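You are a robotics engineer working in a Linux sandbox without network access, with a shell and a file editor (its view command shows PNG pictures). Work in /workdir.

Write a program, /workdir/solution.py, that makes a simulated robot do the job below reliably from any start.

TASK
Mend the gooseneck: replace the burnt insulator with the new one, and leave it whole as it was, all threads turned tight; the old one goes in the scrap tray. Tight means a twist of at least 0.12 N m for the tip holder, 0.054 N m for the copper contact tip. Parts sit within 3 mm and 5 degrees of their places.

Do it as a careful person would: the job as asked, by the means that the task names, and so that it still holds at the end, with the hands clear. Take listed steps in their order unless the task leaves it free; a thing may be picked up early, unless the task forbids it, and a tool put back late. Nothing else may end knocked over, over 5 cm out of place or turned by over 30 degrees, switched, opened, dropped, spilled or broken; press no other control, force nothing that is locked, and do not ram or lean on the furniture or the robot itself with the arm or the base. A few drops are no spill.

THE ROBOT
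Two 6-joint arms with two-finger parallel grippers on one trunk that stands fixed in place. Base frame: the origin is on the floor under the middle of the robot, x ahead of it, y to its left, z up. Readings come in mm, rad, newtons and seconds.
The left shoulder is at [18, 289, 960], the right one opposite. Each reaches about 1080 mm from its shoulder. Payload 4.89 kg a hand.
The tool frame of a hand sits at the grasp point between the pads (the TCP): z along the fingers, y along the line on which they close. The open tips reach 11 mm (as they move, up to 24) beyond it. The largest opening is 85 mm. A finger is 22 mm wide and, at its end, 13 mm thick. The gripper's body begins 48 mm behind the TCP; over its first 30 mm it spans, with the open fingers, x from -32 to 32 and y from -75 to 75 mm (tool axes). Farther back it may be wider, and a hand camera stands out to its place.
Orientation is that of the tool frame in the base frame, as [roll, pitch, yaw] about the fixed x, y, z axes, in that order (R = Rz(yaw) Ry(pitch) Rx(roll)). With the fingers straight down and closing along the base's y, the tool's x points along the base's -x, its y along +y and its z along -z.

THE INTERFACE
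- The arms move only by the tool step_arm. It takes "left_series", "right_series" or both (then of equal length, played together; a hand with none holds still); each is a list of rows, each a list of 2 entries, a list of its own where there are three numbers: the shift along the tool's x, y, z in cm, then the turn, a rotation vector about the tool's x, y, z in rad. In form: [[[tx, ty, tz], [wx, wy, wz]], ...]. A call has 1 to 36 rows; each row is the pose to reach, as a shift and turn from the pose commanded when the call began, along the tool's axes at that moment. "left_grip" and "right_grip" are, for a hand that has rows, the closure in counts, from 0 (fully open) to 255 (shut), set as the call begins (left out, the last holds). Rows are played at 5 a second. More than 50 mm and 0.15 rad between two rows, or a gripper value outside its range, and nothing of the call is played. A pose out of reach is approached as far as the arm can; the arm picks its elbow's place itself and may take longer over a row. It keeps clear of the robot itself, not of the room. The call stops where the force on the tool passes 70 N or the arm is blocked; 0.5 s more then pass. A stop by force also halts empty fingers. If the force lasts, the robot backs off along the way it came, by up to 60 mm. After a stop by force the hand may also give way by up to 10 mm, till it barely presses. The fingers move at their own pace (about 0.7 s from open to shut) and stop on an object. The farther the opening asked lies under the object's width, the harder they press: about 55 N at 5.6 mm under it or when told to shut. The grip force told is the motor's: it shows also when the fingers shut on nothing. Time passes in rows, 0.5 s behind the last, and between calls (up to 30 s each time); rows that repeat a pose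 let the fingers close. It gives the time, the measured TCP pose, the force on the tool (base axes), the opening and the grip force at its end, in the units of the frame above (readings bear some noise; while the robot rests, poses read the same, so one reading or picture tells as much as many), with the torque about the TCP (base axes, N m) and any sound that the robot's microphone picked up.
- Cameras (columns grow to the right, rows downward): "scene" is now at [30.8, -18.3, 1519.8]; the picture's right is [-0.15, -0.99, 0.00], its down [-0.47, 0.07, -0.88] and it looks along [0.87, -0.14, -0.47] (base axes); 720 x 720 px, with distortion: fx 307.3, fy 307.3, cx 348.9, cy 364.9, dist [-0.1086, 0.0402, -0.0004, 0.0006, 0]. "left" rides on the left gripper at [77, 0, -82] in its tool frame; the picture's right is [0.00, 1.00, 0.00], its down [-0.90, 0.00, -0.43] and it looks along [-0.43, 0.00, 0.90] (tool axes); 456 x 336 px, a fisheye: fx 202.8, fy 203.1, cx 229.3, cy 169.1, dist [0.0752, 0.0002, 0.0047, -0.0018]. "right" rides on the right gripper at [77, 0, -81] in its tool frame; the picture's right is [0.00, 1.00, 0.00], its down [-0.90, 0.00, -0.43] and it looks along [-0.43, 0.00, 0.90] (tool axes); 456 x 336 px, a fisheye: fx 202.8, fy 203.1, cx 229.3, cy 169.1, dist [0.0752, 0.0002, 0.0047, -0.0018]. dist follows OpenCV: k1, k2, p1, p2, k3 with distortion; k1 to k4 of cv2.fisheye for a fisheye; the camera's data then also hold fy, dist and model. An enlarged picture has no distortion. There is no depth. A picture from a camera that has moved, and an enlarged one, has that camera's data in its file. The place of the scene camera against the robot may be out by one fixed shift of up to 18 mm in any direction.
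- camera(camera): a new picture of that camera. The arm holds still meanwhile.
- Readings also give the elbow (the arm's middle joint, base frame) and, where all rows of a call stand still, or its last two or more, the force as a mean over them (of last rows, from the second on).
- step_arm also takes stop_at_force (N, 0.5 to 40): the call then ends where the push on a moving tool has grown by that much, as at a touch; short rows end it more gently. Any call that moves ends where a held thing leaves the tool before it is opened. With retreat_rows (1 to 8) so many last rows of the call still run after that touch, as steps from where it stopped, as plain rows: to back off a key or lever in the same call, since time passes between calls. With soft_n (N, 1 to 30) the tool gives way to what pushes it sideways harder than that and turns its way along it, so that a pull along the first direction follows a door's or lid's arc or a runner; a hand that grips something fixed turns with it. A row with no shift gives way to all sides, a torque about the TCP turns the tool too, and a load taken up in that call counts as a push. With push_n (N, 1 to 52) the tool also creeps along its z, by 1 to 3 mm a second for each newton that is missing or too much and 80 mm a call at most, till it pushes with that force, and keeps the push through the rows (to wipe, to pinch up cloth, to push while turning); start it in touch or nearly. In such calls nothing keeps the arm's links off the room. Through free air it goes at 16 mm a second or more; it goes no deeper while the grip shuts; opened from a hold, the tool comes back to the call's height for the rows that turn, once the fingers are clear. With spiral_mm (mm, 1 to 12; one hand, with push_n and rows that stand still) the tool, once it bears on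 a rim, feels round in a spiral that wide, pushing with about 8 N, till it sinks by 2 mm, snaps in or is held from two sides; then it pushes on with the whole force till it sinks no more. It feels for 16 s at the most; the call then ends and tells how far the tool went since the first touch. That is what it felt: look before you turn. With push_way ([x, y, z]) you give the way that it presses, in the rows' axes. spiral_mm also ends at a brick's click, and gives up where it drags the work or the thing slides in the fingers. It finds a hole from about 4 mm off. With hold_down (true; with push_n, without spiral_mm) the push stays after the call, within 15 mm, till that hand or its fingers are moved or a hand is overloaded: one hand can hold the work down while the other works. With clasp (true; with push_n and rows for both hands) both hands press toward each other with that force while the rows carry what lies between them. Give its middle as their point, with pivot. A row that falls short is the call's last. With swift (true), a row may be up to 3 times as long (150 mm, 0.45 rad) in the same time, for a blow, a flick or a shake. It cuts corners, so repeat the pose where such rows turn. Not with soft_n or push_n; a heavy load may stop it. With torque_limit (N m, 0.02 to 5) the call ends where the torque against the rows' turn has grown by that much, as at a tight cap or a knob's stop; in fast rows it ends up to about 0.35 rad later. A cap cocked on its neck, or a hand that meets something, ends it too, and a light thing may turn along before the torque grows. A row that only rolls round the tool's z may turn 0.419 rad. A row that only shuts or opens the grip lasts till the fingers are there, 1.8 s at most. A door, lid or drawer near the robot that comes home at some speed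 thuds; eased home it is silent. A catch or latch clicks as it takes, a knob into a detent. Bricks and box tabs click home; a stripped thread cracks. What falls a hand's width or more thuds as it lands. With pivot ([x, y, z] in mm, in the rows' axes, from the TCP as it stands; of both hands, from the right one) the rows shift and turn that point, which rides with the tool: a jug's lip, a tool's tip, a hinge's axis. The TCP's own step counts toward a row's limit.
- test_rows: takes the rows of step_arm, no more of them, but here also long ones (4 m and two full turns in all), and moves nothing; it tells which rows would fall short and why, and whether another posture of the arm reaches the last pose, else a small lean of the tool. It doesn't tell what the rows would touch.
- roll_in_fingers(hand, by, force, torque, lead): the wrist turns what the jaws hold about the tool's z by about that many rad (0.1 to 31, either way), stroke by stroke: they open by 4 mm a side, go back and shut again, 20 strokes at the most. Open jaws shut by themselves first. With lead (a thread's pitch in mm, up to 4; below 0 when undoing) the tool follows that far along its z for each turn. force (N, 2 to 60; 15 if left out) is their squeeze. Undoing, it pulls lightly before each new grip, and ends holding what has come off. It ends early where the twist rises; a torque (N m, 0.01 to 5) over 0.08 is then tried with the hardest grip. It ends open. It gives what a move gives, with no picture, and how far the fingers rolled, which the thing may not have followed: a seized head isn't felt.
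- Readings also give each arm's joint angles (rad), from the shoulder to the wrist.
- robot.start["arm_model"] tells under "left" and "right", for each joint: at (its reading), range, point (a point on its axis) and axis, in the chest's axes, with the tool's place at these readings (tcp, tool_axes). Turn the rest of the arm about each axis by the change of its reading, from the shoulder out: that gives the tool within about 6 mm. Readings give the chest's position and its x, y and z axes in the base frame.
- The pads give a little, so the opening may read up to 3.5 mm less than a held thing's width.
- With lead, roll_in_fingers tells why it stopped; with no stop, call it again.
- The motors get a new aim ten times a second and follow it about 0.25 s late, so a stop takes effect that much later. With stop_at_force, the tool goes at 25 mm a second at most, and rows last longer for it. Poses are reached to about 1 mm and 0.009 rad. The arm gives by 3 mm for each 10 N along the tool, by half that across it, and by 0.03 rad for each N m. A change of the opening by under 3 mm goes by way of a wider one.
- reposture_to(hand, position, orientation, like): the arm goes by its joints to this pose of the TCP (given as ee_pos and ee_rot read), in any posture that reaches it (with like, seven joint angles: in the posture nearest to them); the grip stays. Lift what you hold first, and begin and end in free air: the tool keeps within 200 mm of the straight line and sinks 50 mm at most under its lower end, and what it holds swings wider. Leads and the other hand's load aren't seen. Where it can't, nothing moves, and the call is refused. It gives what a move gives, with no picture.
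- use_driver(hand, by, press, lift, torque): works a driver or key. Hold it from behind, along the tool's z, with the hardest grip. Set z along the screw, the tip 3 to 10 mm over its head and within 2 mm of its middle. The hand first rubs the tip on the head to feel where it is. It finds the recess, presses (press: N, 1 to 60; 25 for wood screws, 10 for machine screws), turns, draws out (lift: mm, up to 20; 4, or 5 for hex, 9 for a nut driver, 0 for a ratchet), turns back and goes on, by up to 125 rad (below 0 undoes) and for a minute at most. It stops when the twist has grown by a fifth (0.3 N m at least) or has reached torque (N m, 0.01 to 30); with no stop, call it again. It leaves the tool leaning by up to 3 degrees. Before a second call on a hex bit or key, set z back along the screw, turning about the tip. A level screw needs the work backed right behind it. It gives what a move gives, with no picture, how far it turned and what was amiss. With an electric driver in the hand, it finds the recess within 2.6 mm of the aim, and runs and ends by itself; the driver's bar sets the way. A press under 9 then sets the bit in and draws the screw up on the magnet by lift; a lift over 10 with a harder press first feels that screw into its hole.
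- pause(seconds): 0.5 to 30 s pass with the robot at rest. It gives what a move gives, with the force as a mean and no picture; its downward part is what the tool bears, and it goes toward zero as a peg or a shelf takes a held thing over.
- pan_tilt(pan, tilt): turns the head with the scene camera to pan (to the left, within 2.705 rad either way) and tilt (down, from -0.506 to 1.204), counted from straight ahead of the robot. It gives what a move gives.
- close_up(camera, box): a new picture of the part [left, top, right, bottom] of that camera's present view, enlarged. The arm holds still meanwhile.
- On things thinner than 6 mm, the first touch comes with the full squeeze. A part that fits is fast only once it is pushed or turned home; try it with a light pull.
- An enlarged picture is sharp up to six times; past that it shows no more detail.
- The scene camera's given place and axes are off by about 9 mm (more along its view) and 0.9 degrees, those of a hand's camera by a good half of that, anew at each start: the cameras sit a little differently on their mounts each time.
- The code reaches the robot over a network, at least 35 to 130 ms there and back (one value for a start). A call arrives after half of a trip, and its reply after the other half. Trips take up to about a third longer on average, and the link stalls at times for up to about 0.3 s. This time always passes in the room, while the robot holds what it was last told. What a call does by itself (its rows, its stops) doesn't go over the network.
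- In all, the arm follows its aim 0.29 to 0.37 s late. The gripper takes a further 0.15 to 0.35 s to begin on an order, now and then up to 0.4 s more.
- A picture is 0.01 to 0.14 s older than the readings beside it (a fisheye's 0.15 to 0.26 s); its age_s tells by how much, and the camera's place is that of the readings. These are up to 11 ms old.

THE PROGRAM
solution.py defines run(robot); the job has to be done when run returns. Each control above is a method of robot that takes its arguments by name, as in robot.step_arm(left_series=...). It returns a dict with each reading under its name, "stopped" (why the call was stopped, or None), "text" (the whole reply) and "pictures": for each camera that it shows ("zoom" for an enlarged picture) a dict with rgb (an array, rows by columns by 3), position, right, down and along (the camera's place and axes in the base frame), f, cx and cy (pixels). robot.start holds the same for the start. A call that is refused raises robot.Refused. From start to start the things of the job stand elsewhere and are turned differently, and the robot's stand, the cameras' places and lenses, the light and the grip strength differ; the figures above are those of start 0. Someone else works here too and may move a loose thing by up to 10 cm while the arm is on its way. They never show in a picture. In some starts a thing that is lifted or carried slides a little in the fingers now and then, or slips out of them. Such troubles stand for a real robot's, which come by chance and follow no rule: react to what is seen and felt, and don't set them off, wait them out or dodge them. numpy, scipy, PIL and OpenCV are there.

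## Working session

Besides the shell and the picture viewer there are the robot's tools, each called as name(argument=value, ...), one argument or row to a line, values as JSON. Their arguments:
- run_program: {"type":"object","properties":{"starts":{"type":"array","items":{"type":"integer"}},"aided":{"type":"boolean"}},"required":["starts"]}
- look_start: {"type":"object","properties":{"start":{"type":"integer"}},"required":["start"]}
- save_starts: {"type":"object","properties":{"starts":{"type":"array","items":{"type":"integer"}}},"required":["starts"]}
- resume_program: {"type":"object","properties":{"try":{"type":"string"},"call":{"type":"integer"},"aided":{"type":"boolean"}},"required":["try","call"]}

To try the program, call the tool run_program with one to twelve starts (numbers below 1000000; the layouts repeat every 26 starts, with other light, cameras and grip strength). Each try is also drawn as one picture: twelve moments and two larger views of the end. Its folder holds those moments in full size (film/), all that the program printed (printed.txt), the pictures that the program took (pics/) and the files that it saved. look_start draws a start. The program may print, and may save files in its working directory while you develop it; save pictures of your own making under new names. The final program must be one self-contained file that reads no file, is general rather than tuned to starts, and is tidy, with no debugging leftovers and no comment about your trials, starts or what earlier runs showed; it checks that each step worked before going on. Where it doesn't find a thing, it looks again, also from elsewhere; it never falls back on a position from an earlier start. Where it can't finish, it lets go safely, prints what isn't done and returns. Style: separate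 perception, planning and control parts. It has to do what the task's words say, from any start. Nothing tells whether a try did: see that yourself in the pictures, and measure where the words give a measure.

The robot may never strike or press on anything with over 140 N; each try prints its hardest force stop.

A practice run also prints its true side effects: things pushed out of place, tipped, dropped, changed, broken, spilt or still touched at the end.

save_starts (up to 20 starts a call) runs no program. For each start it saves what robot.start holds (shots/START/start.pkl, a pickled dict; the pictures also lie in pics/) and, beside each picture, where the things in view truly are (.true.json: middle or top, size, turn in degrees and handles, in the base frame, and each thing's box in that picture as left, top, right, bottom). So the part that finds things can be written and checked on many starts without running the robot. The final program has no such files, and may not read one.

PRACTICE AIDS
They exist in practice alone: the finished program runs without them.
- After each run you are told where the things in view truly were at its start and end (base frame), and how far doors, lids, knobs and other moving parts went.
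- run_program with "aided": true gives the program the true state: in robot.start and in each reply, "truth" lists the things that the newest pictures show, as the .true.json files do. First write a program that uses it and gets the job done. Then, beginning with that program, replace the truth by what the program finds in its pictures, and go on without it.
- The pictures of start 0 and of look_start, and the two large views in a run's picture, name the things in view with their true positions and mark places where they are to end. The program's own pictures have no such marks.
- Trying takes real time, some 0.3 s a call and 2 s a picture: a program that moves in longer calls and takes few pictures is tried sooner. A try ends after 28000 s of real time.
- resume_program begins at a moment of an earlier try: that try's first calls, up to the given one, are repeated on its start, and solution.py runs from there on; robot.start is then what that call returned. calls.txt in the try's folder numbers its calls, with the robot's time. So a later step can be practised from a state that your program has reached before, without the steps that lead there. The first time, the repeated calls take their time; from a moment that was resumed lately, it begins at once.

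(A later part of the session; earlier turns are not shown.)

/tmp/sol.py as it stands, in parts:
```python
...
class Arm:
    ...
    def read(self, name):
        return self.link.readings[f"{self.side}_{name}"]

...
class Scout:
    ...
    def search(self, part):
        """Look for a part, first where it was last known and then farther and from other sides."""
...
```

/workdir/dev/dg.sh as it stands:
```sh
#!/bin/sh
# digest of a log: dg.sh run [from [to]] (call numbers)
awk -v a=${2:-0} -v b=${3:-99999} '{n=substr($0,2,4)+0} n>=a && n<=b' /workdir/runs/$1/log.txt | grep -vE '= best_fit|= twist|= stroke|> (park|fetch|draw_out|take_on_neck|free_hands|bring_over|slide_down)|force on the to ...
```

run_program(
  starts=[400,401,402,403,404,405,406,407,408,409,410,411],
  aided=true,
)

```text
start 400: the program ran to its end; ended at 1928 s after 960 calls; force stops 0; side effects: none; picture: runs/032_start400/film.png
truly, at the start (base frame, mm): new insulator middle [886.0, -143.0, 747.0], turned -80.0 degrees; long nozzle middle [840.0, -190.0, 916.0], turned -90.0 degrees; burnt insulator middle [840.0, -190.0, 865.0], turned -90.0 degrees; neck scrap top [840.0, 160.0, 744.0], turned -90.0 degrees
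truly, at the end (base frame, mm): new insulator middle [840.0, -191.0, 865.0], turned 75.0 degrees; long nozzle middle [841.0, -190.0, 916.0], turned -169.0 degrees; burnt insulator middle [838.0, 158.0, 751.0], turned -64.0 degrees; neck scrap top [840.0, 160.0, 744.0], turned -90.0 degrees
While trying to take off the contact tip: it slipped out of the fingers.
While trying to fit the new insulator: it slipped out of the fingers.
The tip holder took a twist of 0.28 N m; it needs 0.12 N m.
The contact tip took a twist of -0.05 N m; it needs 0.054 N m.
The contact tip took a twist of -0.05 N m; it needs 0.054 N m.
The contact tip took a twist of -0.06 N m; it needs 0.054 N m.
The contact tip took a twist of 0.20 N m; it needs 0.054 N m.
While trying to fit the gas nozzle: it slipped out of the fingers.
While trying to fit the gas nozzle: it slipped out of the fingers.
Done: the neck is whole and tight, and the burnt insulator is in the scrap tray.

start 401: the program ran to its end; ended at 1711 s after 712 calls; force stops 0; side effects: none; picture: runs/032_start401/film.png
truly, at the start (base frame, mm): new insulator middle [788.0, -367.0, 747.0], turned -147.0 degrees; long nozzle middle [840.0, -190.0, 916.0], turned -90.0 degrees; burnt insulator middle [840.0, -190.0, 865.0], turned -90.0 degrees; neck scrap top [840.0, 160.0, 744.0], turned -90.0 degrees
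truly, at the end (base frame, mm): new insulator middle [788.0, -367.0, 747.0], turned -147.0 degrees; green seal ring middle [788.0, -7.0, 744.0], turned -89.0 degrees; steel sleeve middle [920.0, -107.0, 748.0], turned -86.0 degrees; gas diffuser middle [767.0, -108.0, 747.0], turned -89.0 degrees; tip holder middle [727.0, -156.0, 756.0], turned 161.0 degrees; copper contact tip middle [823.0, -109.0, 746.0], turned 94.0 degrees; long nozzle middle [824.0, -20.0, 784.0], turned -92.0 degrees; burnt insulator middle [750.0, -99.0, 754.0], turned -55.0 degrees; neck scrap top [840.0, 160.0, 744.0], turned -90.0 degrees
While trying to take off the gas nozzle: it slipped out of the fingers.
While trying to take off the contact tip: it slipped out of the fingers.
While trying to take off the green ring: it slipped out of the fingers.
While trying to take off the burnt insulator: it slipped out of the fingers.
Stopped: the burnt insulator is nowhere to be seen. Not done: take off the burnt insulator; fit the new insulator; fit the green ring; fit the steel sleeve; fit the tip holder; fit the gas diffuser; fit the contact tip; fit the gas nozzle; scrap the burnt insulator.

start 402: the program ran to its end; ended at 1832 s after 1030 calls; force stops 0; side effects: none; picture: runs/032_start402/film.png
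truly, at the start (base frame, mm): new insulator middle [871.0, -140.0, 747.0], turned 150.0 degrees; long nozzle middle [790.0, -90.0, 916.0], turned -90.0 degrees; burnt insulator middle [790.0, -90.0, 865.0], turned -90.0 degrees; neck scrap top [790.0, 260.0, 744.0], turned -90.0 degrees
truly, at the end (base frame, mm): new insulator middle [790.0, -90.0, 865.0], turned 172.0 degrees; long nozzle middle [790.0, -90.0, 916.0], turned -93.0 degrees; burnt insulator middle [788.0, 260.0, 751.0], turned -60.0 degrees; neck scrap top [790.0, 260.0, 744.0], turned -90.0 degrees
While trying to take off the contact tip: it slipped out of the fingers.
While trying to take off the tip holder: it slipped out of the fingers.
While trying to take off the steel sleeve: it slipped out of the fingers.
While trying to fit the new insulator: it is not where it was.
While trying to fit the green ring: it slipped out of the fingers.
While trying to fit the steel sleeve: it slipped out of the fingers.
While trying to fit the tip holder: it slipped out of the fingers.
While trying to fit the tip holder: it slipped out of the fingers.
The tip holder took a twist of 0.28 N m; it needs 0.12 N m.
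The contact tip took a twist of -0.05 N m; it needs 0.054 N m.
The contact tip took a twist of -0.05 N m; it needs 0.054 N m.
The contact tip took a twist of 0.24 N m; it needs 0.054 N m.
Done: the neck is whole and tight, and the burnt insulator is in the scrap tray.

start 403: the program ran to its end; ended at 2234 s after 1073 calls; force stops 0; side effects: none; picture: runs/032_start403/film.png
truly, at the start (base frame, mm): new insulator middle [856.0, 21.0, 747.0], turned -76.0 degrees; long nozzle middle [840.0, -40.0, 916.0], turned -90.0 degrees; burnt insulator middle [840.0, -40.0, 865.0], turned -90.0 degrees; neck scrap top [840.0, 310.0, 744.0], turned -90.0 degrees
truly, at the end (base frame, mm): new insulator middle [840.0, -41.0, 865.0], turned 84.0 degrees; long nozzle middle [841.0, -40.0, 916.0], turned -92.0 degrees; burnt insulator middle [842.0, 307.0, 751.0], turned -66.0 degrees; neck scrap top [840.0, 310.0, 744.0], turned -90.0 degrees
While trying to take off the gas nozzle: it slipped out of the fingers.
While trying to take off the contact tip: it slipped out of the fingers.
While trying to fit the new insulator: it slipped out of the fingers.
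The tip holder took a twist of 0.29 N m; it needs 0.12 N m.
While trying to fit the contact tip: it slipped out of the fingers.
While trying to fit the contact tip: it slipped out of the fingers.
While trying to fit the contact tip: it slipped out of the fingers.
While trying to fit the contact tip: it does not slide down.
While trying to fit the contact tip: it slipped out of the fingers.
The contact tip took a twist of 0.25 N m; it needs 0.054 N m.
Done: the neck is whole and tight, and the burnt insulator is in the scrap tray.

start 404: the program ran to its end; ended at 1312 s after 387 calls; force stops 0; side effects: none; picture: runs/032_start404/film.png
truly, at the start (base frame, mm): new insulator middle [773.0, -101.0, 747.0], turned -100.0 degrees; long nozzle middle [790.0, -140.0, 916.0], turned -90.0 degrees; burnt insulator middle [790.0, -140.0, 865.0], turned -90.0 degrees; neck scrap top [790.0, 210.0, 744.0], turned -90.0 degrees
truly, at the end (base frame, mm): new insulator middle [773.0, -101.0, 747.0], turned -100.0 degrees; long nozzle middle [791.0, -138.0, 936.0], turned -101.0 degrees; burnt insulator middle [790.0, -140.0, 865.0], turned -91.0 degrees; neck scrap top [790.0, 210.0, 744.0], turned -90.0 degrees
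While trying to take off the gas nozzle: it slipped out of the fingers.
Stopped: the gas nozzle is nowhere to be seen. Not done: take off the gas nozzle; take off the contact tip; take off the gas diffuser; take off the tip holder; take off the steel sleeve; take off the green ring; take off the burnt insulator; fit the new insulator; fit the green ring; fit the steel sleeve; fit the tip holder; fit the gas diffuser; fit the contact tip; fit the gas nozzle; scrap the burnt insulator.

start 405: the program ran to its end; ended at 1843 s after 937 calls; force stops 0; side effects: none; picture: runs/032_start405/film.png
truly, at the start (base frame, mm): new insulator middle [639.0, -199.0, 747.0], turned -20.0 degrees; long nozzle middle [790.0, -90.0, 916.0], turned -90.0 degrees; burnt insulator middle [790.0, -90.0, 865.0], turned -90.0 degrees; neck scrap top [790.0, 260.0, 744.0], turned -90.0 degrees
truly, at the end (base frame, mm): new insulator middle [790.0, -90.0, 865.0], turned -16.0 degrees; long nozzle middle [790.0, -90.0, 916.0], turned -95.0 degrees; burnt insulator middle [792.0, 255.0, 751.0], turned -62.0 degrees; neck scrap top [790.0, 260.0, 744.0], turned -90.0 degrees
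While trying to take off the tip holder: it slipped out of the fingers.
While trying to take off the green ring: it slipped out of the fingers.
The tip holder took a twist of 0.03 N m; it needs 0.12 N m.
The tip holder took a twist of 0.17 N m; it needs 0.12 N m.
While trying to fit the contact tip: it slipped out of the fingers.
While trying to fit the contact tip: it is not where it was.
The contact tip took a twist of 0.16 N m; it needs 0.054 N m.
While trying to fit the gas nozzle: stopped in row 1 (right hand): the arm was blocked (forearm on something outside); the commanded pose is now the measured one.
While trying to fit the gas nozzle: stopped in row 1 (right hand): the arm was blocked (forearm on something outside); the commanded pose is now the measured one.
While trying to fit the gas nozzle: it slipped out of the fingers.
While trying to fit the gas nozzle: it slipped out of the fingers.
Done: the neck is whole and tight, and the burnt insulator is in the scrap tray.

start 406: the program ran to its end; ended at 1989 s after 975 calls; force stops 0; side effects: none; picture: runs/032_start406/film.png
truly, at the start (base frame, mm): new insulator middle [657.0, -121.0, 747.0], turned -121.0 degrees; long nozzle middle [790.0, -40.0, 916.0], turned -90.0 degrees; burnt insulator middle [790.0, -40.0, 865.0], turned -90.0 degrees; neck scrap top [790.0, 310.0, 744.0], turned -90.0 degrees
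truly, at the end (base frame, mm): new insulator middle [790.0, -40.0, 865.0], turned -121.0 degrees; steel sleeve middle [790.0, -40.0, 888.0], turned -100.0 degrees; gas diffuser middle [790.0, -40.0, 913.0], turned -89.0 degrees; tip holder middle [790.0, -40.0, 912.0], turned -69.0 degrees; copper contact tip middle [790.0, -40.0, 940.0], turned -108.0 degrees; long nozzle middle [684.0, 80.0, 753.0], turned 99.0 degrees; burnt insulator middle [727.0, 201.0, 747.0], turned -74.0 degrees; neck scrap top [790.0, 310.0, 744.0], turned -90.0 degrees
While trying to take off the gas nozzle: it slipped out of the fingers.
While trying to take off the contact tip: it slipped out of the fingers.
The tip holder took a twist of 0.25 N m; it needs 0.12 N m.
While trying to fit the contact tip: it slipped out of the fingers.
The contact tip took a twist of -0.04 N m; it needs 0.054 N m.
The contact tip took a twist of -0.06 N m; it needs 0.054 N m.
The contact tip took a twist of 0.13 N m; it needs 0.054 N m.
While trying to fit the gas nozzle: it slipped out of the fingers.
While trying to fit the gas nozzle: it slipped out of the fingers.
While trying to fit the gas nozzle: it slipped out of the fingers.
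While trying to fit the gas nozzle: it slipped out of the fingers.
While trying to fit the gas nozzle: it slipped out of the fingers.
While trying to fit the gas nozzle: it slipped out of the fingers.
While trying to fit the gas nozzle: it slipped out of the fingers.
Stopped: could not fit the gas nozzle. Not done: fit the gas nozzle; scrap the burnt insulator.

start 407: the program ran to its end; ended at 1925 s after 1025 calls; force stops 0; side effects: none; picture: runs/032_start407/film.png
truly, at the start (base frame, mm): new insulator middle [749.0, -178.0, 747.0], turned 179.0 degrees; long nozzle middle [840.0, -40.0, 916.0], turned -90.0 degrees; burnt insulator middle [840.0, -40.0, 865.0], turned -90.0 degrees; neck scrap top [840.0, 310.0, 744.0], turned -90.0 degrees
truly, at the end (base frame, mm): new insulator middle [840.0, -41.0, 865.0], turned 66.0 degrees; long nozzle middle [840.0, -40.0, 916.0], turned -90.0 degrees; burnt insulator middle [839.0, 306.0, 751.0], turned -62.0 degrees; neck scrap top [840.0, 310.0, 744.0], turned -90.0 degrees
While trying to take off the green ring: it slipped out of the fingers.
While trying to fit the new insulator: it slipped out of the fingers.
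While trying to fit the new insulator: it slipped out of the fingers.
While trying to fit the new insulator: it slipped out of the fingers.
While trying to fit the new insulator: it slipped out of the fingers.
While trying to fit the new insulator: it slipped out of the fingers.
While trying to fit the new insulator: it slipped out of the fingers.
While trying to fit the green ring: it is not where it was.
The tip holder took a twist of 0.28 N m; it needs 0.12 N m.
The contact tip took a twist of 0.23 N m; it needs 0.054 N m.
Done: the neck is whole and tight, and the burnt insulator is in the scrap tray.

start 408: the program ran to its end; ended at 2065 s after 1148 calls; force stops 0; side effects: none; picture: runs/032_start408/film.png
truly, at the start (base frame, mm): new insulator middle [768.0, -333.0, 747.0], turned -16.0 degrees; long nozzle middle [840.0, -190.0, 916.0], turned -90.0 degrees; burnt insulator middle [840.0, -190.0, 865.0], turned -90.0 degrees; neck scrap top [840.0, 160.0, 744.0], turned -90.0 degrees
truly, at the end (base frame, mm): new insulator middle [840.0, -191.0, 865.0], turned -23.0 degrees; long nozzle middle [841.0, -190.0, 916.0], turned -135.0 degrees; burnt insulator middle [841.0, 155.0, 751.0], turned -17.0 degrees; neck scrap top [840.0, 160.0, 744.0], turned -90.0 degrees
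While trying to take off the gas nozzle: it slipped out of the fingers.
While trying to take off the contact tip: it slipped out of the fingers.
While trying to take off the gas diffuser: it slipped out of the fingers.
While trying to take off the burnt insulator: it slipped out of the fingers.
While trying to fit the steel sleeve: it slipped out of the fingers.
While trying to fit the tip holder: it slipped out of the fingers.
The tip holder took a twist of 0.27 N m; it needs 0.12 N m.
While trying to fit the gas diffuser: it slipped out of the fingers.
While trying to fit the gas diffuser: it is not where it was.
The contact tip took a twist of 0.23 N m; it needs 0.054 N m.
Done: the neck is whole and tight, and the burnt insulator is in the scrap tray.

start 409: the program ran to its end; ended at 2051 s after 1057 calls; force stops 0; side effects: none; picture: runs/032_start409/film.png
truly, at the start (base frame, mm): new insulator middle [999.0, -300.0, 747.0], turned 36.0 degrees; long nozzle middle [890.0, -190.0, 916.0], turned -90.0 degrees; burnt insulator middle [890.0, -190.0, 865.0], turned -90.0 degrees; neck scrap top [890.0, 160.0, 744.0], turned -90.0 degrees
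truly, at the end (base frame, mm): new insulator middle [890.0, -190.0, 865.0], turned 26.0 degrees; long nozzle middle [891.0, -190.0, 916.0], turned -101.0 degrees; burnt insulator middle [889.0, 157.0, 751.0], turned 140.0 degrees; neck scrap top [890.0, 160.0, 744.0], turned -90.0 degrees
While trying to take off the gas nozzle: it slipped out of the fingers.
While trying to take off the contact tip: it slipped out of the fingers.
While trying to take off the steel sleeve: it slipped out of the fingers.
While trying to take off the burnt insulator: it slipped out of the fingers.
While trying to fit the tip holder: it slipped out of the fingers.
The tip holder took a twist of 0.30 N m; it needs 0.12 N m.
While trying to fit the contact tip: it slipped out of the fingers.
While trying to fit the contact tip: it slipped out of the fingers.
The contact tip took a twist of 0.20 N m; it needs 0.054 N m.
While trying to scrap the burnt insulator: it is not where it was.
Done: the neck is whole and tight, and the burnt insulator is in the scrap tray.

start 410: the program ran to its end; ended at 2226 s after 988 calls; force stops 0; side effects: none; picture: runs/032_start410/film.png
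truly, at the start (base frame, mm): new insulator middle [646.0, -447.0, 747.0], turned -28.0 degrees; long nozzle middle [790.0, -190.0, 916.0], turned -90.0 degrees; burnt insulator middle [790.0, -190.0, 865.0], turned -90.0 degrees; neck scrap top [790.0, 160.0, 744.0], turned -90.0 degrees
truly, at the end (base frame, mm): new insulator middle [790.0, -190.0, 865.0], turned 41.0 degrees; steel sleeve middle [790.0, -190.0, 888.0], turned -103.0 degrees; gas diffuser middle [790.0, -190.0, 913.0], turned -90.0 degrees; tip holder middle [790.0, -190.0, 912.0], turned -81.0 degrees; copper contact tip middle [775.0, -71.0, 746.0], turned 90.0 degrees; long nozzle middle [725.0, 63.0, 784.0], turned -71.0 degrees; burnt insulator middle [799.0, 2.0, 747.0], turned -93.0 degrees; neck scrap top [790.0, 160.0, 744.0], turned -90.0 degrees
While trying to take off the contact tip: it slipped out of the fingers.
While trying to take off the tip holder: it slipped out of the fingers.
While trying to fit the new insulator: it slipped out of the fingers.
The tip holder took a twist of 0.28 N m; it needs 0.12 N m.
While trying to fit the contact tip: it is not where it was.
Stopped: the contact tip is nowhere to be seen. Not done: fit the contact tip; fit the gas nozzle; scrap the burnt insulator.

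start 411: the program ran to its end; ended at 1567 s after 846 calls; force stops 0; side effects: none; picture: runs/032_start411/film.png
truly, at the start (base frame, mm): new insulator middle [784.0, -422.0, 747.0], turned 40.0 degrees; long nozzle middle [840.0, -190.0, 916.0], turned -90.0 degrees; burnt insulator middle [840.0, -190.0, 865.0], turned -90.0 degrees; neck scrap top [840.0, 160.0, 744.0], turned -90.0 degrees
truly, at the end (base frame, mm): new insulator middle [840.0, -190.0, 865.0], turned 93.0 degrees; long nozzle middle [840.0, -190.0, 916.0], turned -101.0 degrees; burnt insulator middle [844.0, 158.0, 751.0], turned -142.0 degrees; neck scrap top [840.0, 160.0, 744.0], turned -90.0 degrees
While trying to take off the gas diffuser: it slipped out of the fingers.
While trying to take off the tip holder: it slipped out of the fingers.
While trying to take off the steel sleeve: it slipped out of the fingers.
While trying to fit the new insulator: it is not where it was.
The tip holder took a twist of 0.29 N m; it needs 0.12 N m.
The contact tip took a twist of 0.23 N m; it needs 0.054 N m.
While trying to fit the gas nozzle: it slipped out of the fingers.
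While trying to fit the gas nozzle: it is not where it was.
Done: the neck is whole and tight, and the burnt insulator is in the scrap tray.
```

```bash
cd /workdir/dev; cat > t14.py <<'E'
import glob,re,sys,numpy as np
for f in sorted(glob.glob(f'/workdir/runs/{sys.argv[1]}*/log.txt')):
    L=open(f).read().split('\n'); neck=None; print(f.split('/')[-2])
    for i,l in enumerate(L):
        m=re.search(r'= survey .*?P\(([-\d.]+),([-\d.]+),([-\d.]+) y([-\d.]+)',l)
        if m: neck=np.array([float(x) for x in m.groups()])
        if 'TROUBLE' in l:
            inj=[x for x in L[i-4:i] if 'INJECT' in x]
            what=re.sub(r'\s+',' ',inj[0].split('drop')[1]) if inj else 'NAT '+re.sub(r'\s+',' ',l.split('TROUBLE')[1])[:90]
            res=[x for x in L[i:] if '= search' in x][:1]
            q=res and re.search(r'P\(([-\d.]+),([-\d.]+),([-\d.]+) y[-\d.]+ t(\d+)',res[0])
            q=np.array([float(x) for x in q.groups()]) if q else None
            print('   ',l[:13],what,'->',None if q is None or neck is None else (tuple(int(v) for v in q[:3]-neck[:3]),int(q[3])),res and res[0][:13])
E
python t14.py 032
```

```text
032_start400
    [ 133  307.2]  contact tip P(-13.6,54.7,181.7 y0.47 t0) -> ((-32, 28, 6), 92) [ 147  331.4]
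    [ 294  610.1]  new insulator P(-7.5,16.6,178.5 y2.31 t0) -> ((3, 26, 5), 23) [ 322  660.9]
    [ 740 1357.7]  gas nozzle P(-64.9,214.9,108.2 y-1.34 t0) -> ((-68, 209, 12), 89) [ 801 1565.2]
    [ 844 1668.2]  gas nozzle P(-18.8,40.5,239.1 y1.13 t0) -> ((-15, 20, 12), 90) [ 872 1742.5]
032_start401
    [  82  184.7]  gas nozzle P(-16.2,171.7,188.5 y-1.47 t0) -> ((-16, 170, 0), 0) [  96  213.0]
    [ 134  320.6]  contact tip P(-32.6,54.2,157.4 y0.47 t0) -> ((-35, 80, 5), 89) [ 150  349.7]
    [ 258  557.8]  green ring P(-51.5,171.0,97.8 y-1.38 t0) -> ((-52, 183, 0), 0) [ 272  580.1]
    [ 287  618.7]  burnt insulator P(-93.0,77.5,45.2 y-1.53 t0) -> None []
032_start402
    [ 133  300.1]  contact tip P(-7.2,-218.8,87.2 y0.45 t0) -> ((-51, -211, 5), 90) [ 147  323.3]
    [ 204  443.9]  tip holder P(5.7,127.1,166.9 y2.87 t0) -> ((5, 127, 0), 0) [ 218  467.4]
    [ 232  500.8]  steel sleeve P(-54.8,65.8,131.0 y-1.45 t0) -> ((-68, 67, 0), 0) [ 247  523.7]
    [ 299  621.4] NAT  it is not where it was | see right new insulator 10 S(871.1,-140.4,810.1 y3.05 l0.00) ope -> ((93, 28, 0), 0) [ 316  649.6]
    [ 365  731.3]  green ring P(-9.6,60.7,166.3 y-1.57 t0) -> ((-19, 57, 0), 0) [ 393  777.1]
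    [ 444  863.3]  steel sleeve P(-86.3,55.8,51.9 y0.00 t0) -> ((-83, 54, 0), 0) [ 468  901.4]
    [ 514  976.8]  tip holder P(2.8,118.8,60.8 y0.64 t0) -> ((0, 115, 0), 0) [ 539 1024.3]
    [ 557 1062.8]  tip holder P(-17.3,72.9,145.0 y2.46 t0) -> ((-19, 69, 0), 0) [ 584 1114.3]
032_start403
    [  89  224.7]  gas nozzle P(-23.2,95.4,178.4 y-1.47 t0) -> ((-25, 104, 0), 0) [ 106  269.3]
    [ 145  377.5]  contact tip P(-107.4,-132.2,136.9 y0.48 t0) -> ((-109, -131, 6), 94) [ 168  422.8]
    [ 349  792.4]  new insulator P(-12.9,53.9,161.8 y0.93 t0) -> ((-14, 54, 0), 0) [ 377  841.2]
    [ 646 1291.9]  contact tip P(-75.3,-187.5,97.1 y-2.61 t83) -> ((-85, -149, 6), 94) [ 660 1319.9]
    [ 676 1358.1]  contact tip P(-77.8,-165.2,69.7 y1.47 t86) -> ((-91, -151, 4), 88) [ 690 1385.5]
    [ 726 1491.8]  contact tip P(-75.4,-136.4,41.4 y1.13 t0) -> ((-77, -133, 0), 0) [ 775 1625.7]
    [ 804 1692.0] NAT  it does not slide down | fit contact tip S(840.1,-40.1,974.9 y3.10 l0.03) open 12.3 56.9  -> ((-85, 1, 6), 90) [ 843 1797.8]
    [ 829 1773.7]  contact tip P(-87.6,0.8,26.2 y1.08 t0) -> ((-85, 1, 6), 90) [ 843 1797.8]
032_start404
    [  84  176.7]  gas nozzle P(0.7,2.4,228.0 y-1.56 t0) -> None []
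032_start405
    [ 210  404.8]  tip holder P(1.6,67.3,194.8 y-2.63 t0) -> ((0, 69, 0), 0) [ 227  437.4]
    [ 263  506.8]  green ring P(-10.2,14.3,183.8 y-1.55 t0) -> ((-44, 232, 0), 0) [ 278  527.2]
    [ 579 1016.4]  contact tip P(-90.6,-37.3,97.4 y0.48 t0) -> ((-105, -15, 4), 83) [ 593 1039.1]
    [ 601 1063.0] NAT  it is not where it was | see right contact tip 4 S(670.4,-89.6,767.1 y-0.86 l0.28) open 2 -> ((-84, 36, 5), 90) [ 616 1089.8]
    [ 734 1315.8] NAT  stopped in row 1 (right hand): the arm was blocked (forearm on something outside); the co -> ((141, 155, 0), 0) [ 747 1341.6]
    [ 759 1393.6] NAT  stopped in row 1 (right hand): the arm was blocked (forearm on something outside); the co -> ((141, 155, 0), 0) [ 775 1426.0]
    [ 796 1485.2] NAT  it slipped out of the fingers | move S(717.9,163.6,846.1 y-0.18 l0.35) 20 S(459.8,-420.2, -> ((-1, 217, 0), 0) [ 810 1511.9]
    [ 827 1569.8]  gas nozzle P(-6.1,192.4,95.1 y-0.03 t0) -> ((-6, 180, 0), 0) [ 874 1714.3]
032_start406
    [  83  177.8]  gas nozzle P(-32.3,196.0,158.1 y-1.42 t0) -> ((13, 153, 13), 90) [ 109  248.7]
    [ 145  346.9]  contact tip P(-0.4,7.4,206.5 y-3.05 t0) -> ((59, 57, 5), 88) [ 174  399.7]
    [ 594 1067.3]  contact tip P(-6.0,118.6,123.4 y0.93 t90) -> ((-26, 42, 6), 92) [ 612 1100.6]
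    [ 759 1401.0]  gas nozzle P(-67.8,178.3,63.8 y-0.36 t90) -> ((-75, 185, 12), 90) [ 774 1434.5]
    [ 789 1497.4]  gas nozzle P(-70.7,191.2,70.6 y-1.01 t78) -> ((-75, 216, 13), 90) [ 805 1535.4]
    [ 821 1589.9] NAT  it slipped out of the fingers | move S(804.9,199.5,833.9 y3.16 l-1.12) 20 S(804.9,199.5,8 -> ((5, 230, 13), 91) [ 837 1626.1]
    [ 880 1726.1] NAT  it slipped out of the fingers | move S(700.0,14.6,833.9 y-0.81 l0.35) 20 S(700.9,14.1,834 -> ((-71, -25, 11), 89) [ 894 1753.0]
    [ 907 1806.4] NAT  it slipped out of the fingers | move S(680.2,89.9,839.8 y-1.35 l0.42) 20 S(684.3,72.7,839 -> ((-74, -14, 12), 91) [ 921 1834.7]
    [ 937 1891.3] NAT  it slipped out of the fingers | move S(680.2,89.9,839.8 y3.16 l-1.12) 20 S(680.2,89.9,839 -> ((-106, 125, 12), 90) [ 953 1923.4]
    [ 968 1974.8]  gas nozzle P(-93.0,140.7,73.3 y-2.97 t82) -> None []
032_start407
    [ 248  474.2]  green ring P(-32.8,42.8,146.4 y-1.55 t0) -> ((-36, 40, 0), 0) [ 264  499.9]
    [ 304  575.1]  new insulator P(-65.8,29.8,134.0 y1.70 t0) -> ((0, 44, 0), 0) [ 332  624.9]
    [ 351  676.5]  new insulator P(-1.5,46.0,47.0 y0.05 t0) -> ((-36, 47, 12), 91) [ 367  708.2]
    [ 409  822.4]  new insulator P(-60.1,110.5,73.7 y2.44 t66) -> ((-96, 73, 0), 0) [ 433  867.0]
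    [ 451  902.0]  new insulator P(-81.5,68.6,123.1 y-0.03 t0) -> ((-79, 69, 0), 0) [ 476  940.9]
    [ 496  974.6]  new insulator P(-19.9,41.3,185.2 y-0.11 t0) -> ((46, 82, 12), 90) [ 524 1018.8]
    [ 548 1085.3]  new insulator P(39.0,104.7,62.5 y-0.91 t91) -> ((37, 81, 0), 0) [ 568 1117.2]
    [ 616 1227.3] NAT  it is not where it was | see right green ring 10 S(802.2,3.3,811.4 y-1.21 l0.14) open 31. -> ((30, 57, 0), 0) [ 634 1261.9]
032_start408
    [  82  176.6]  gas nozzle P(6.1,85.8,248.6 y-1.57 t0) -> ((9, 105, 13), 91) [  96  204.2]
    [ 136  312.8]  contact tip P(-101.7,-55.3,74.3 y0.46 t0) -> ((-102, -56, 5), 90) [ 150  336.4]
    [ 167  377.9]  gas diffuser P(-76.7,83.6,135.6 y-1.45 t0) -> ((-77, 82, 0), 0) [ 182  400.8]
    [ 294  599.1]  burnt insulator P(-31.4,49.6,146.9 y-1.55 t0) -> ((-36, 48, 0), 0) [ 309  623.2]
    [ 387  757.4]  steel sleeve P(-25.5,95.7,156.8 y-1.40 t0) -> ((-41, 81, 9), 92) [ 471  913.7]
    [ 602 1113.3]  tip holder P(-41.4,104.7,140.1 y3.13 t0) -> ((-39, 99, 0), 0) [ 627 1161.0]
    [ 789 1410.2]  gas diffuser P(-81.9,250.7,65.4 y0.19 t0) -> ((-83, 253, 0), 0) [ 837 1491.3]
    [ 845 1509.9] NAT  it is not where it was | see right gas diffuser 4 S(756.7,62.6,765.1 y0.45 l0.00) open 37 -> ((-31, 259, 0), 0) [ 858 1531.4]
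032_start409
    [  82  178.1]  gas nozzle P(-54.8,236.4,73.9 y-1.31 t0) -> ((-58, 245, 0), 0) [  96  206.5]
    [ 133  306.0]  contact tip P(0.6,23.6,203.0 y2.30 t0) -> ((-8, 175, 4), 87) [ 158  350.4]
    [ 243  515.6]  steel sleeve P(-80.4,131.8,50.9 y-1.43 t0) -> ((-87, 134, 0), 0) [ 257  537.6]
    [ 295  617.7]  burnt insulator P(-8.8,27.8,180.2 y-1.58 t0) -> ((-58, 379, 18), 72) [ 362  776.1]
    [ 474  974.5]  tip holder P(-69.5,67.5,114.0 y2.05 t0) -> ((-68, 66, 0), 0) [ 498 1020.4]
    [ 730 1375.4]  contact tip P(-66.9,24.6,52.1 y-1.31 t92) -> ((-89, 6, 6), 93) [ 753 1423.8]
    [ 773 1469.8]  contact tip P(-45.1,-174.4,58.7 y3.09 t85) -> ((-80, -184, 5), 89) [ 796 1519.4]
    [ 941 1798.9] NAT  it is not where it was | see left burnt insulator 10 S(460.1,-419.8,1170.0 y0.00 l0.00) o -> ((-9, 7, 7), 0) [1022 1985.5]
032_start410
    [ 133  276.2]  contact tip P(-89.9,-52.5,86.4 y0.46 t0) -> ((-115, -88, 6), 93) [ 147  300.3]
    [ 206  429.9]  tip holder P(1.1,129.7,204.8 y0.91 t0) -> ((3, 127, 0), 0) [ 220  454.0]
    [ 309  611.1]  new insulator P(-53.0,54.4,127.2 y0.40 t0) -> ((-47, 56, 0), 0) [ 336  656.7]
    [ 636 1173.9] NAT  it is not where it was | see right contact tip 6 S(745.5,-83.5,826.1 y0.28 l0.37) open 25 -> None []
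032_start411
    [ 163  311.9]  gas diffuser P(-33.5,91.4,216.5 y-1.45 t0) -> ((-32, 58, 0), 0) [ 178  335.5]
    [ 214  417.0]  tip holder P(5.0,154.1,109.9 y1.99 t0) -> ((5, 155, 0), 0) [ 228  439.6]
    [ 239  470.0]  steel sleeve P(0.1,18.2,179.3 y-1.57 t0) -> ((0, 33, 0), 0) [ 255  496.2]
    [ 303  581.8] NAT  it is not where it was | see right new insulator 10 S(783.8,-422.5,810.3 y-0.19 l0.00) op -> ((-29, -178, 0), 0) [ 316  601.2]
    [ 683 1213.5]  gas nozzle P(-41.8,136.1,168.1 y-1.45 t0) -> ((-40, 126, 11), 89) [ 707 1281.7]
    [ 766 1393.7] NAT  it is not where it was | see right gas nozzle 4 S(766.8,54.2,801.6 y0.43 l0.35) open 44.9 -> ((-64, 249, 0), 0) [ 779 1419.8]
```

```bash
cd /workdir/dev; W=210 ./dg.sh 032_start406 735 975
```

```text
[ 738 1357.1] = tighten -> True open=12.2 
[ 742 1360.8] = see_on_neck contact tip -> True (P(790.2,-40.1,920.7 y-1.40 t0) 0.718) err=[ 0.2 -0.1 -0.7] true=[790.0, -40.0, 940.0] tilt=0 
[ 742 1360.8] > fit gas nozzle
[ 742 1360.8] > pick_up right gas nozzle
[ 749 1378.9] = see right gas nozzle 10 -> P(803.0,113.0,753.2 y2.46 t91) fit=0.84 err=[ 0.2 0.5 -0.5] true=[837.0, 85.0, 753.0] tilt=90 
[ 753 1385.3] = see right gas nozzle 4 -> P(802.9,112.8,754.2 y2.46 t92) fit=0.72 err=[ 0.2 0.3 -0.5] true=[837.0, 85.0, 753.0] tilt=90 
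[ 754 1387.7] = take_hold L(gas nozzle P(-27.4,0.0,-2.7 y-3.14 t53) sq=False) open=27.2 gf=39.1 at P(821.8,97.5,767.3 y-0.68 t144) 
[ 757 1391.4] = check_hold L(gas nozzle P(-27.4,0.0,-2.7 y-3.14 t53) sq=False) open=27.2 err=[ 0.7 -0.8 -0.6] true=[837.0, 86.0, 820.0] tilt=90 
[ 757 1391.4] > set_down right [702.2 103.9 739.8] 1.831
[ 758 1399.6] INJECT drop gas nozzle P(-67.8,178.3,63.8 y-0.36 t90)
[ 759 1401.0] TROUBLE it slipped out of the fingers | move S(696.9,123.7,812.6 y1.83 l-0.65) 20 S(696.9,123.7,812.6 y1.83 l-0.65) open 30.8 0.0 F [-0.4, 0.5, -0.1]
[ 762 1405.5] > search gas nozzle
[ 767 1416.0] best_fit 1 19 (P(714.0,144.5,754.7 y1.97 t92) 0.767) err=[ 1. -0.1 0.3] true=[730.0, 104.0, 753.0] tilt=90
[ 774 1434.5] best_fit 2 42 (P(714.6,145.0,752.5 y-1.21 t90) 0.745) err=[ 1.1 0.2 -0.2] true=[730.0, 104.0, 753.0] tilt=90
[ 774 1434.5] = weakest_side Turned P(714.6,145.0,752.5 y-1.21 t90) -> 0.586 
[ 774 1434.5] = weakest_side Turned P(714.6,145.0,752.5 y-1.21 t90) -> 0.689 
[ 774 1434.5] = _confirm left gas nozzle [731. 103.9 753.3] -> True cpu29
[ 774 1434.5] = search P(714.6,145.0,752.5 y-1.21 t90) err=[ 1.1 0.2 -0.2] true=[730.0, 104.0, 753.0] tilt=90 cpu38
[ 774 1434.5] > fit gas nozzle
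[ 775 1466.9] > pick_up right gas nozzle
[ 779 1480.2] = see right gas nozzle 10 -> P(714.0,144.4,752.4 y-1.19 t89) fit=0.74 err=[ 0.7 -0.3 -0.2] true=[730.0, 104.0, 753.0] tilt=90 
[ 783 1486.6] = see right gas nozzle 4 -> P(714.1,144.7,752.6 y-1.19 t89) fit=0.85 err=[ 0.9 -0. -0. ] true=[730.0, 104.0, 753.0] tilt=90 
[ 784 1488.3] = take_hold L(gas nozzle P(-37.3,0.0,32.9 y0.00 t111) sq=False) open=27.2 gf=39.4 at P(731.5,102.0,771.2 y-1.18 t160) 
[ 787 1492.0] = check_hold L(gas nozzle P(-37.3,0.0,32.9 y0.00 t111) sq=False) open=27.2 err=[0.4 0. 0. ] true=[731.0, 104.0, 820.0] tilt=90 
[ 787 1492.0] > set_down right [822.2 199.9 739.8] 3.164
[ 788 1493.8] INJECT drop gas nozzle P(-70.7,191.2,70.6 y-1.01 t78)
[ 789 1497.4] TROUBLE it slipped out of the fingers | move S(804.9,199.5,833.9 y3.16 l-1.12) 20 S(804.9,199.5,833.9 y3.16 l-1.12) open 31.1 0.0 F [-0.5, 0.2, 0.6]
[ 792 1502.7] > search gas nozzle
[ 798 1516.0] best_fit 1 14 (P(714.9,176.0,753.9 y2.24 t91) 0.738) err=[1. 0.4 0.2] true=[741.0, 141.0, 753.0] tilt=90
[ 805 1535.4] best_fit 2 42 (P(715.0,176.0,752.9 y2.24 t90) 0.798) err=[ 1.1 0.4 -0.4] true=[741.0, 141.0, 753.0] tilt=90
[ 805 1535.4] = weakest_side Turned P(715.0,176.0,752.9 y2.24 t90) -> 0.628 
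[ 805 1535.4] = weakest_side Turned P(715.0,176.0,752.9 y2.24 t90) -> 0.783 
[ 805 1535.4] = _confirm left gas nozzle [742. 141.4 753.2] -> True cpu21
[ 805 1535.4] = search P(715.0,176.0,752.9 y2.24 t90) err=[ 1.1 0.4 -0.4] true=[741.0, 141.0, 753.0] tilt=90 cpu31
[ 805 1535.4] > fit gas nozzle
[ 806 1559.7] > pick_up right gas nozzle
[ 811 1573.5] = see right gas nozzle 10 -> P(714.9,175.7,752.2 y-0.91 t89) fit=0.69 err=[ 1. 0. -0.4] true=[741.0, 141.0, 753.0] tilt=90 
[ 815 1579.6] = see right gas nozzle 4 -> P(714.3,176.0,752.5 y-0.91 t90) fit=0.74 err=[ 0.4 0.4 -0.2] true=[741.0, 141.0, 753.0] tilt=90 
[ 817 1582.3] = take_hold L(gas nozzle P(-37.3,0.0,32.9 y0.00 t111) sq=False) open=27.3 gf=39.6 at P(742.9,139.5,770.1 y-0.91 t160) 
[ 820 1586.0] = check_hold L(gas nozzle P(-37.3,0.0,32.9 y0.00 t111) sq=False) open=27.3 err=[-0.7 -0.1 -0.7] true=[743.0, 142.0, 821.0] tilt=90 
[ 820 1586.0] > set_down right [822.2 199.9 739.8] 3.164
[ 821 1589.9] TROUBLE it slipped out of the fingers | move S(804.9,199.5,833.9 y3.16 l-1.12) 20 S(804.9,199.5,833.9 y3.16 l-1.12) open 0.1 32.1 F [0.7, -0.2, 0.4]
[ 824 1595.4] > search gas nozzle
[ 830 1608.8] best_fit 1 15 (P(795.8,190.4,754.2 y3.03 t91) 0.831) err=[ 0.5 -0.1 0.2] true=[839.0, 186.0, 753.0] tilt=90
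[ 837 1626.1] best_fit 2 29 (P(795.9,190.5,753.1 y3.02 t91) 0.793) err=[ 0.7 -0.1 -0.3] true=[839.0, 186.0, 753.0] tilt=90
[ 837 1626.1] = weakest_side Turned P(795.9,190.5,753.1 y3.02 t91) -> 0.58 
[ 837 1626.1] = weakest_side Turned P(795.9,190.5,753.1 y3.02 t91) -> 0.606 
[ 837 1626.1] = _confirm left gas nozzle [839.5 185.9 753.2] -> True cpu22
[ 837 1626.1] = search P(795.9,190.5,753.1 y3.02 t91) err=[ 0.7 -0.1 -0.3] true=[839.0, 186.0, 753.0] tilt=90 cpu30
[ 837 1626.1] > fit gas nozzle
[ 838 1651.8] > pick_up right gas nozzle
[ 843 1660.9] = see right gas nozzle 10 -> P(795.8,190.4,751.6 y-0.08 t89) fit=0.76 err=[ 0.6 0.2 -0.4] true=[839.0, 186.0, 753.0] tilt=90 
[ 847 1667.1] = see right gas nozzle 4 -> P(795.2,190.1,752.1 y-0.07 t89) fit=0.65 err=[-0. -0.1 -0.5] true=[839.0, 186.0, 753.0] tilt=90 
[ 849 1670.1] = take_hold L(gas nozzle P(-33.0,0.0,4.9 y-3.14 t67) sq=False) open=27.1 gf=39.3 at P(823.0,187.5,769.7 y-0.10 t156) 
[ 852 1673.8] = check_hold L(gas nozzle P(-33.0,0.0,4.9 y-3.14 t67) sq=False) open=27.1 err=[ 0.1 0.3 -0.4] true=[839.0, 185.0, 820.0] tilt=90 
[ 852 1673.8] > set_down right [774.2 115.9 739.8] -0.816
[ 859 1693.5] = check_hold L(gas nozzle P(-33.0,0.0,4.9 y-3.14 t67) sq=False) open=27.1 err=[-0.3 0.1 0.1] true=[775.0, 116.0, 798.0] tilt=92 
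[ 862 1699.1] = touch_down S(784.8,104.6,770.6 y-0.82 l-0.40) 12.501 -> True dz=0.2 
[ 866 1703.6] = see right gas nozzle 6 -> P(805.0,83.6,752.5 y2.32 t89) fit=0.73 err=[-0.1 -0.3 0.3] true=[775.0, 116.0, 753.0] tilt=90 
[ 866 1703.6] > pick_up right gas nozzle
[ 870 1708.5] = see right gas nozzle 10 -> P(804.8,84.1,752.8 y2.32 t89) fit=0.70 err=[-0.4 0. 0.3] true=[775.0, 116.0, 753.0] tilt=90 
[ 874 1714.7] = see right gas nozzle 4 -> P(804.9,84.2,753.0 y2.31 t90) fit=0.82 err=[-0.3 0.2 0.3] true=[775.0, 116.0, 753.0] tilt=90 
[ 876 1717.3] = take_hold L(gas nozzle P(-37.3,-0.0,32.9 y0.00 t111) sq=False) open=27.2 gf=39.8 at P(773.3,118.3,770.9 y2.33 t160) 
[ 879 1721.0] = check_hold L(gas nozzle P(-37.3,-0.0,32.9 y0.00 t111) sq=False) open=27.2 err=[ 0.1 -0. 0. ] true=[775.0, 116.0, 820.0] tilt=90 
[ 879 1721.0] > set_down right [822.2 199.9 739.8] 3.164
[ 880 1726.1] stop: (right hand): the held thing left the tool; the commanded pose is now the measured one at [700.9, 14.1, 834.2] F [-1.1, 0.1, 0.5]
[ 880 1726.1] TROUBLE it slipped out of the fingers | move S(700.0,14.6,833.9 y-0.81 l0.35) 20 S(700.9,14.1,834.2 y-0.82 l0.35) open 0.1 32.4 F [-1.1, 0.1, 0.5]
[ 883 1730.8] > search gas nozzle
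[ 887 1736.3] best_fit 1 8 (P(720.0,-64.4,746.2 y1.84 t81) 0.616) err=[0. 0.6 0.3] true=[709.0, -23.0, 753.0] tilt=90
[ 894 1753.0] best_fit 2 39 (P(719.1,-65.9,751.7 y1.79 t89) 0.74) err=[ 0.2 -0. -0.8] true=[709.0, -23.0, 753.0] tilt=90
[ 894 1753.0] = weakest_side Turned P(719.1,-65.9,751.7 y1.79 t89) -> 0.422 
[ 894 1753.0] = weakest_side Turned P(719.1,-65.9,751.7 y1.79 t89) -> 0.561 
[ 894 1753.0] = _confirm right gas nozzle [709. -22.4 753.3] -> True cpu27
[ 894 1753.0] = search P(719.1,-65.9,751.7 y1.79 t89) err=[ 0.2 -0. -0.8] true=[709.0, -23.0, 753.0] tilt=90 cpu35
[ 894 1753.0] > fit gas nozzle
[ 894 1753.0] > pick_up right gas nozzle
[ 898 1787.8] = see right gas nozzle 10 -> P(718.8,-66.2,752.3 y-1.31 t90) fit=0.78 err=[ 0.2 -0.2 -0.8] true=[709.0, -23.0, 753.0] tilt=90 
[ 902 1794.0] = see right gas nozzle 4 -> P(718.7,-66.6,752.8 y-1.33 t90) fit=0.71 err=[ 0.2 -0.7 -0.6] true=[709.0, -23.0, 753.0] tilt=90 
[ 903 1795.8] = take_hold L(gas nozzle P(-36.8,-0.0,35.1 y0.00 t114) sq=False) open=27.1 gf=39.4 at P(708.2,-19.5,769.1 y1.79 t156) 
[ 906 1799.5] = check_hold L(gas nozzle P(-36.8,-0.0,35.1 y0.00 t114) sq=False) open=27.1 err=[-0.2 -0.6 -0.9] true=[709.0, -23.0, 820.0] tilt=90 
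[ 906 1799.5] > set_down right [822.2 199.9 739.8] 3.164
[ 907 1806.4] stop: (right hand): the held thing left the tool; the commanded pose is now the measured one at [684.3, 72.7, 839.2] F [0.8, 0.0, -0.1]
[ 907 1806.4] TROUBLE it slipped out of the fingers | move S(680.2,89.9,839.8 y-1.35 l0.42) 20 S(684.3,72.7,839.2 y-1.35 l0.42) open 0.0 29.5 F [0.8, 0.0, -0.1]
[ 910 1811.1] > search gas nozzle
[ 914 1817.5] best_fit 1 13 (P(716.6,-54.5,751.1 y1.83 t87) 0.77) err=[0.7 0.1 0.3] true=[705.0, -12.0, 753.0] tilt=90
[ 921 1834.7] best_fit 2 45 (P(715.8,-54.7,752.6 y-1.33 t91) 0.748) err=[ 0.7 0.1 -1. ] true=[705.0, -12.0, 753.0] tilt=90
[ 921 1834.7] = weakest_side Turned P(715.8,-54.7,752.6 y-1.33 t91) -> 0.432 
[ 921 1834.7] = weakest_side Turned P(715.8,-54.7,752.6 y-1.33 t91) -> 0.599 
[ 921 1834.7] = _confirm right gas nozzle [705.7 -11.9 753.3] -> True cpu26
[ 921 1834.7] = search P(715.8,-54.7,752.6 y-1.33 t91) err=[ 0.7 0.1 -1. ] true=[705.0, -12.0, 753.0] tilt=90 cpu35
[ 921 1834.7] > fit gas nozzle
[ 921 1834.7] > pick_up right gas nozzle
[ 925 1867.3] = see right gas nozzle 10 -> P(715.9,-55.1,752.0 y-1.30 t90) fit=0.78 err=[ 0.5 -0.4 -1.1] true=[705.0, -12.0, 753.0] tilt=90 
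[ 930 1874.4] = see right gas nozzle 4 -> P(716.0,-56.0,752.7 y-1.32 t91) fit=0.71 err=[ 0.8 -1.2 -0.9] true=[705.0, -12.0, 753.0] tilt=90 
[ 932 1877.1] = take_hold L(gas nozzle P(-36.8,0.0,35.1 y0.00 t114) sq=False) open=27.2 gf=40.1 at P(705.1,-9.4,769.6 y1.81 t156) 
[ 935 1880.8] = check_hold L(gas nozzle P(-36.8,0.0,35.1 y0.00 t114) sq=False) open=27.2 err=[ 0.7 -0.7 -0.2] true=[705.0, -12.0, 820.0] tilt=90 
[ 935 1880.8] > set_down right [822.2 199.9 739.8] 3.164
[ 937 1891.3] TROUBLE it slipped out of the fingers | move S(680.2,89.9,839.8 y3.16 l-1.12) 20 S(680.2,89.9,839.8 y3.16 l-1.12) open 0.1 31.8 F [0.8, -0.6, 0.9]
[ 940 1896.6] > search gas nozzle
[ 946 1907.3] best_fit 1 15 (P(683.4,85.8,748.8 y2.97 t84) 0.689) err=[0.3 0.3 0.3] true=[640.0, 93.0, 753.0] tilt=90
[ 953 1923.4] best_fit 2 26 (P(684.1,85.2,751.9 y0.12 t90) 0.769) err=[ 0.9 0.5 -1.1] true=[640.0, 93.0, 753.0] tilt=90
[ 953 1923.4] = weakest_side Turned P(684.1,85.2,751.9 y0.12 t90) -> 0.513 
[ 953 1923.4] = weakest_side Turned P(684.1,85.2,751.9 y0.12 t90) -> 0.729 
[ 953 1923.4] = _confirm right gas nozzle [640.3 93.3 753.3] -> True cpu24
[ 953 1923.4] = search P(684.1,85.2,751.9 y0.12 t90) err=[ 0.9 0.5 -1.1] true=[640.0, 93.0, 753.0] tilt=90 cpu32
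[ 953 1923.4] > fit gas nozzle
[ 953 1923.4] > pick_up right gas nozzle
[ 957 1953.6] = see right gas nozzle 10 -> P(684.5,84.9,752.2 y-0.17 t90) fit=0.71 err=[ 1.3 0.2 -1.1] true=[640.0, 93.0, 753.0] tilt=90 
[ 961 1959.8] = see right gas nozzle 4 -> P(685.0,85.1,752.8 y-0.19 t91) fit=0.63 err=[ 1.8 0.4 -1. ] true=[640.0, 93.0, 753.0] tilt=90 
[ 963 1963.2] = take_hold L(gas nozzle P(-36.8,0.0,34.9 y0.00 t114) sq=False) open=26.8 gf=40.3 at P(638.4,93.9,768.8 y2.95 t156) 
[ 966 1966.9] = check_hold L(gas nozzle P(-36.8,0.0,34.9 y0.00 t114) sq=False) open=26.8 err=[ 1.7 -0.3 -1. ] true=[640.0, 94.0, 821.0] tilt=90 
[ 966 1966.9] > set_down right [822.2 199.9 739.8] 3.164
[ 967 1969.8] INJECT drop gas nozzle P(-93.0,140.7,73.3 y-2.97 t82)
[ 968 1974.8] TROUBLE it slipped out of the fingers | move S(790.2,89.9,839.8 y3.16 l-1.12) 20 S(771.1,90.4,839.3 y2.74 l-0.93) open 30.8 0.0 F [0.1, -0.2, 0.1]
[ 968 1974.8] > withdraw 
[ 975 1989.2] END
```

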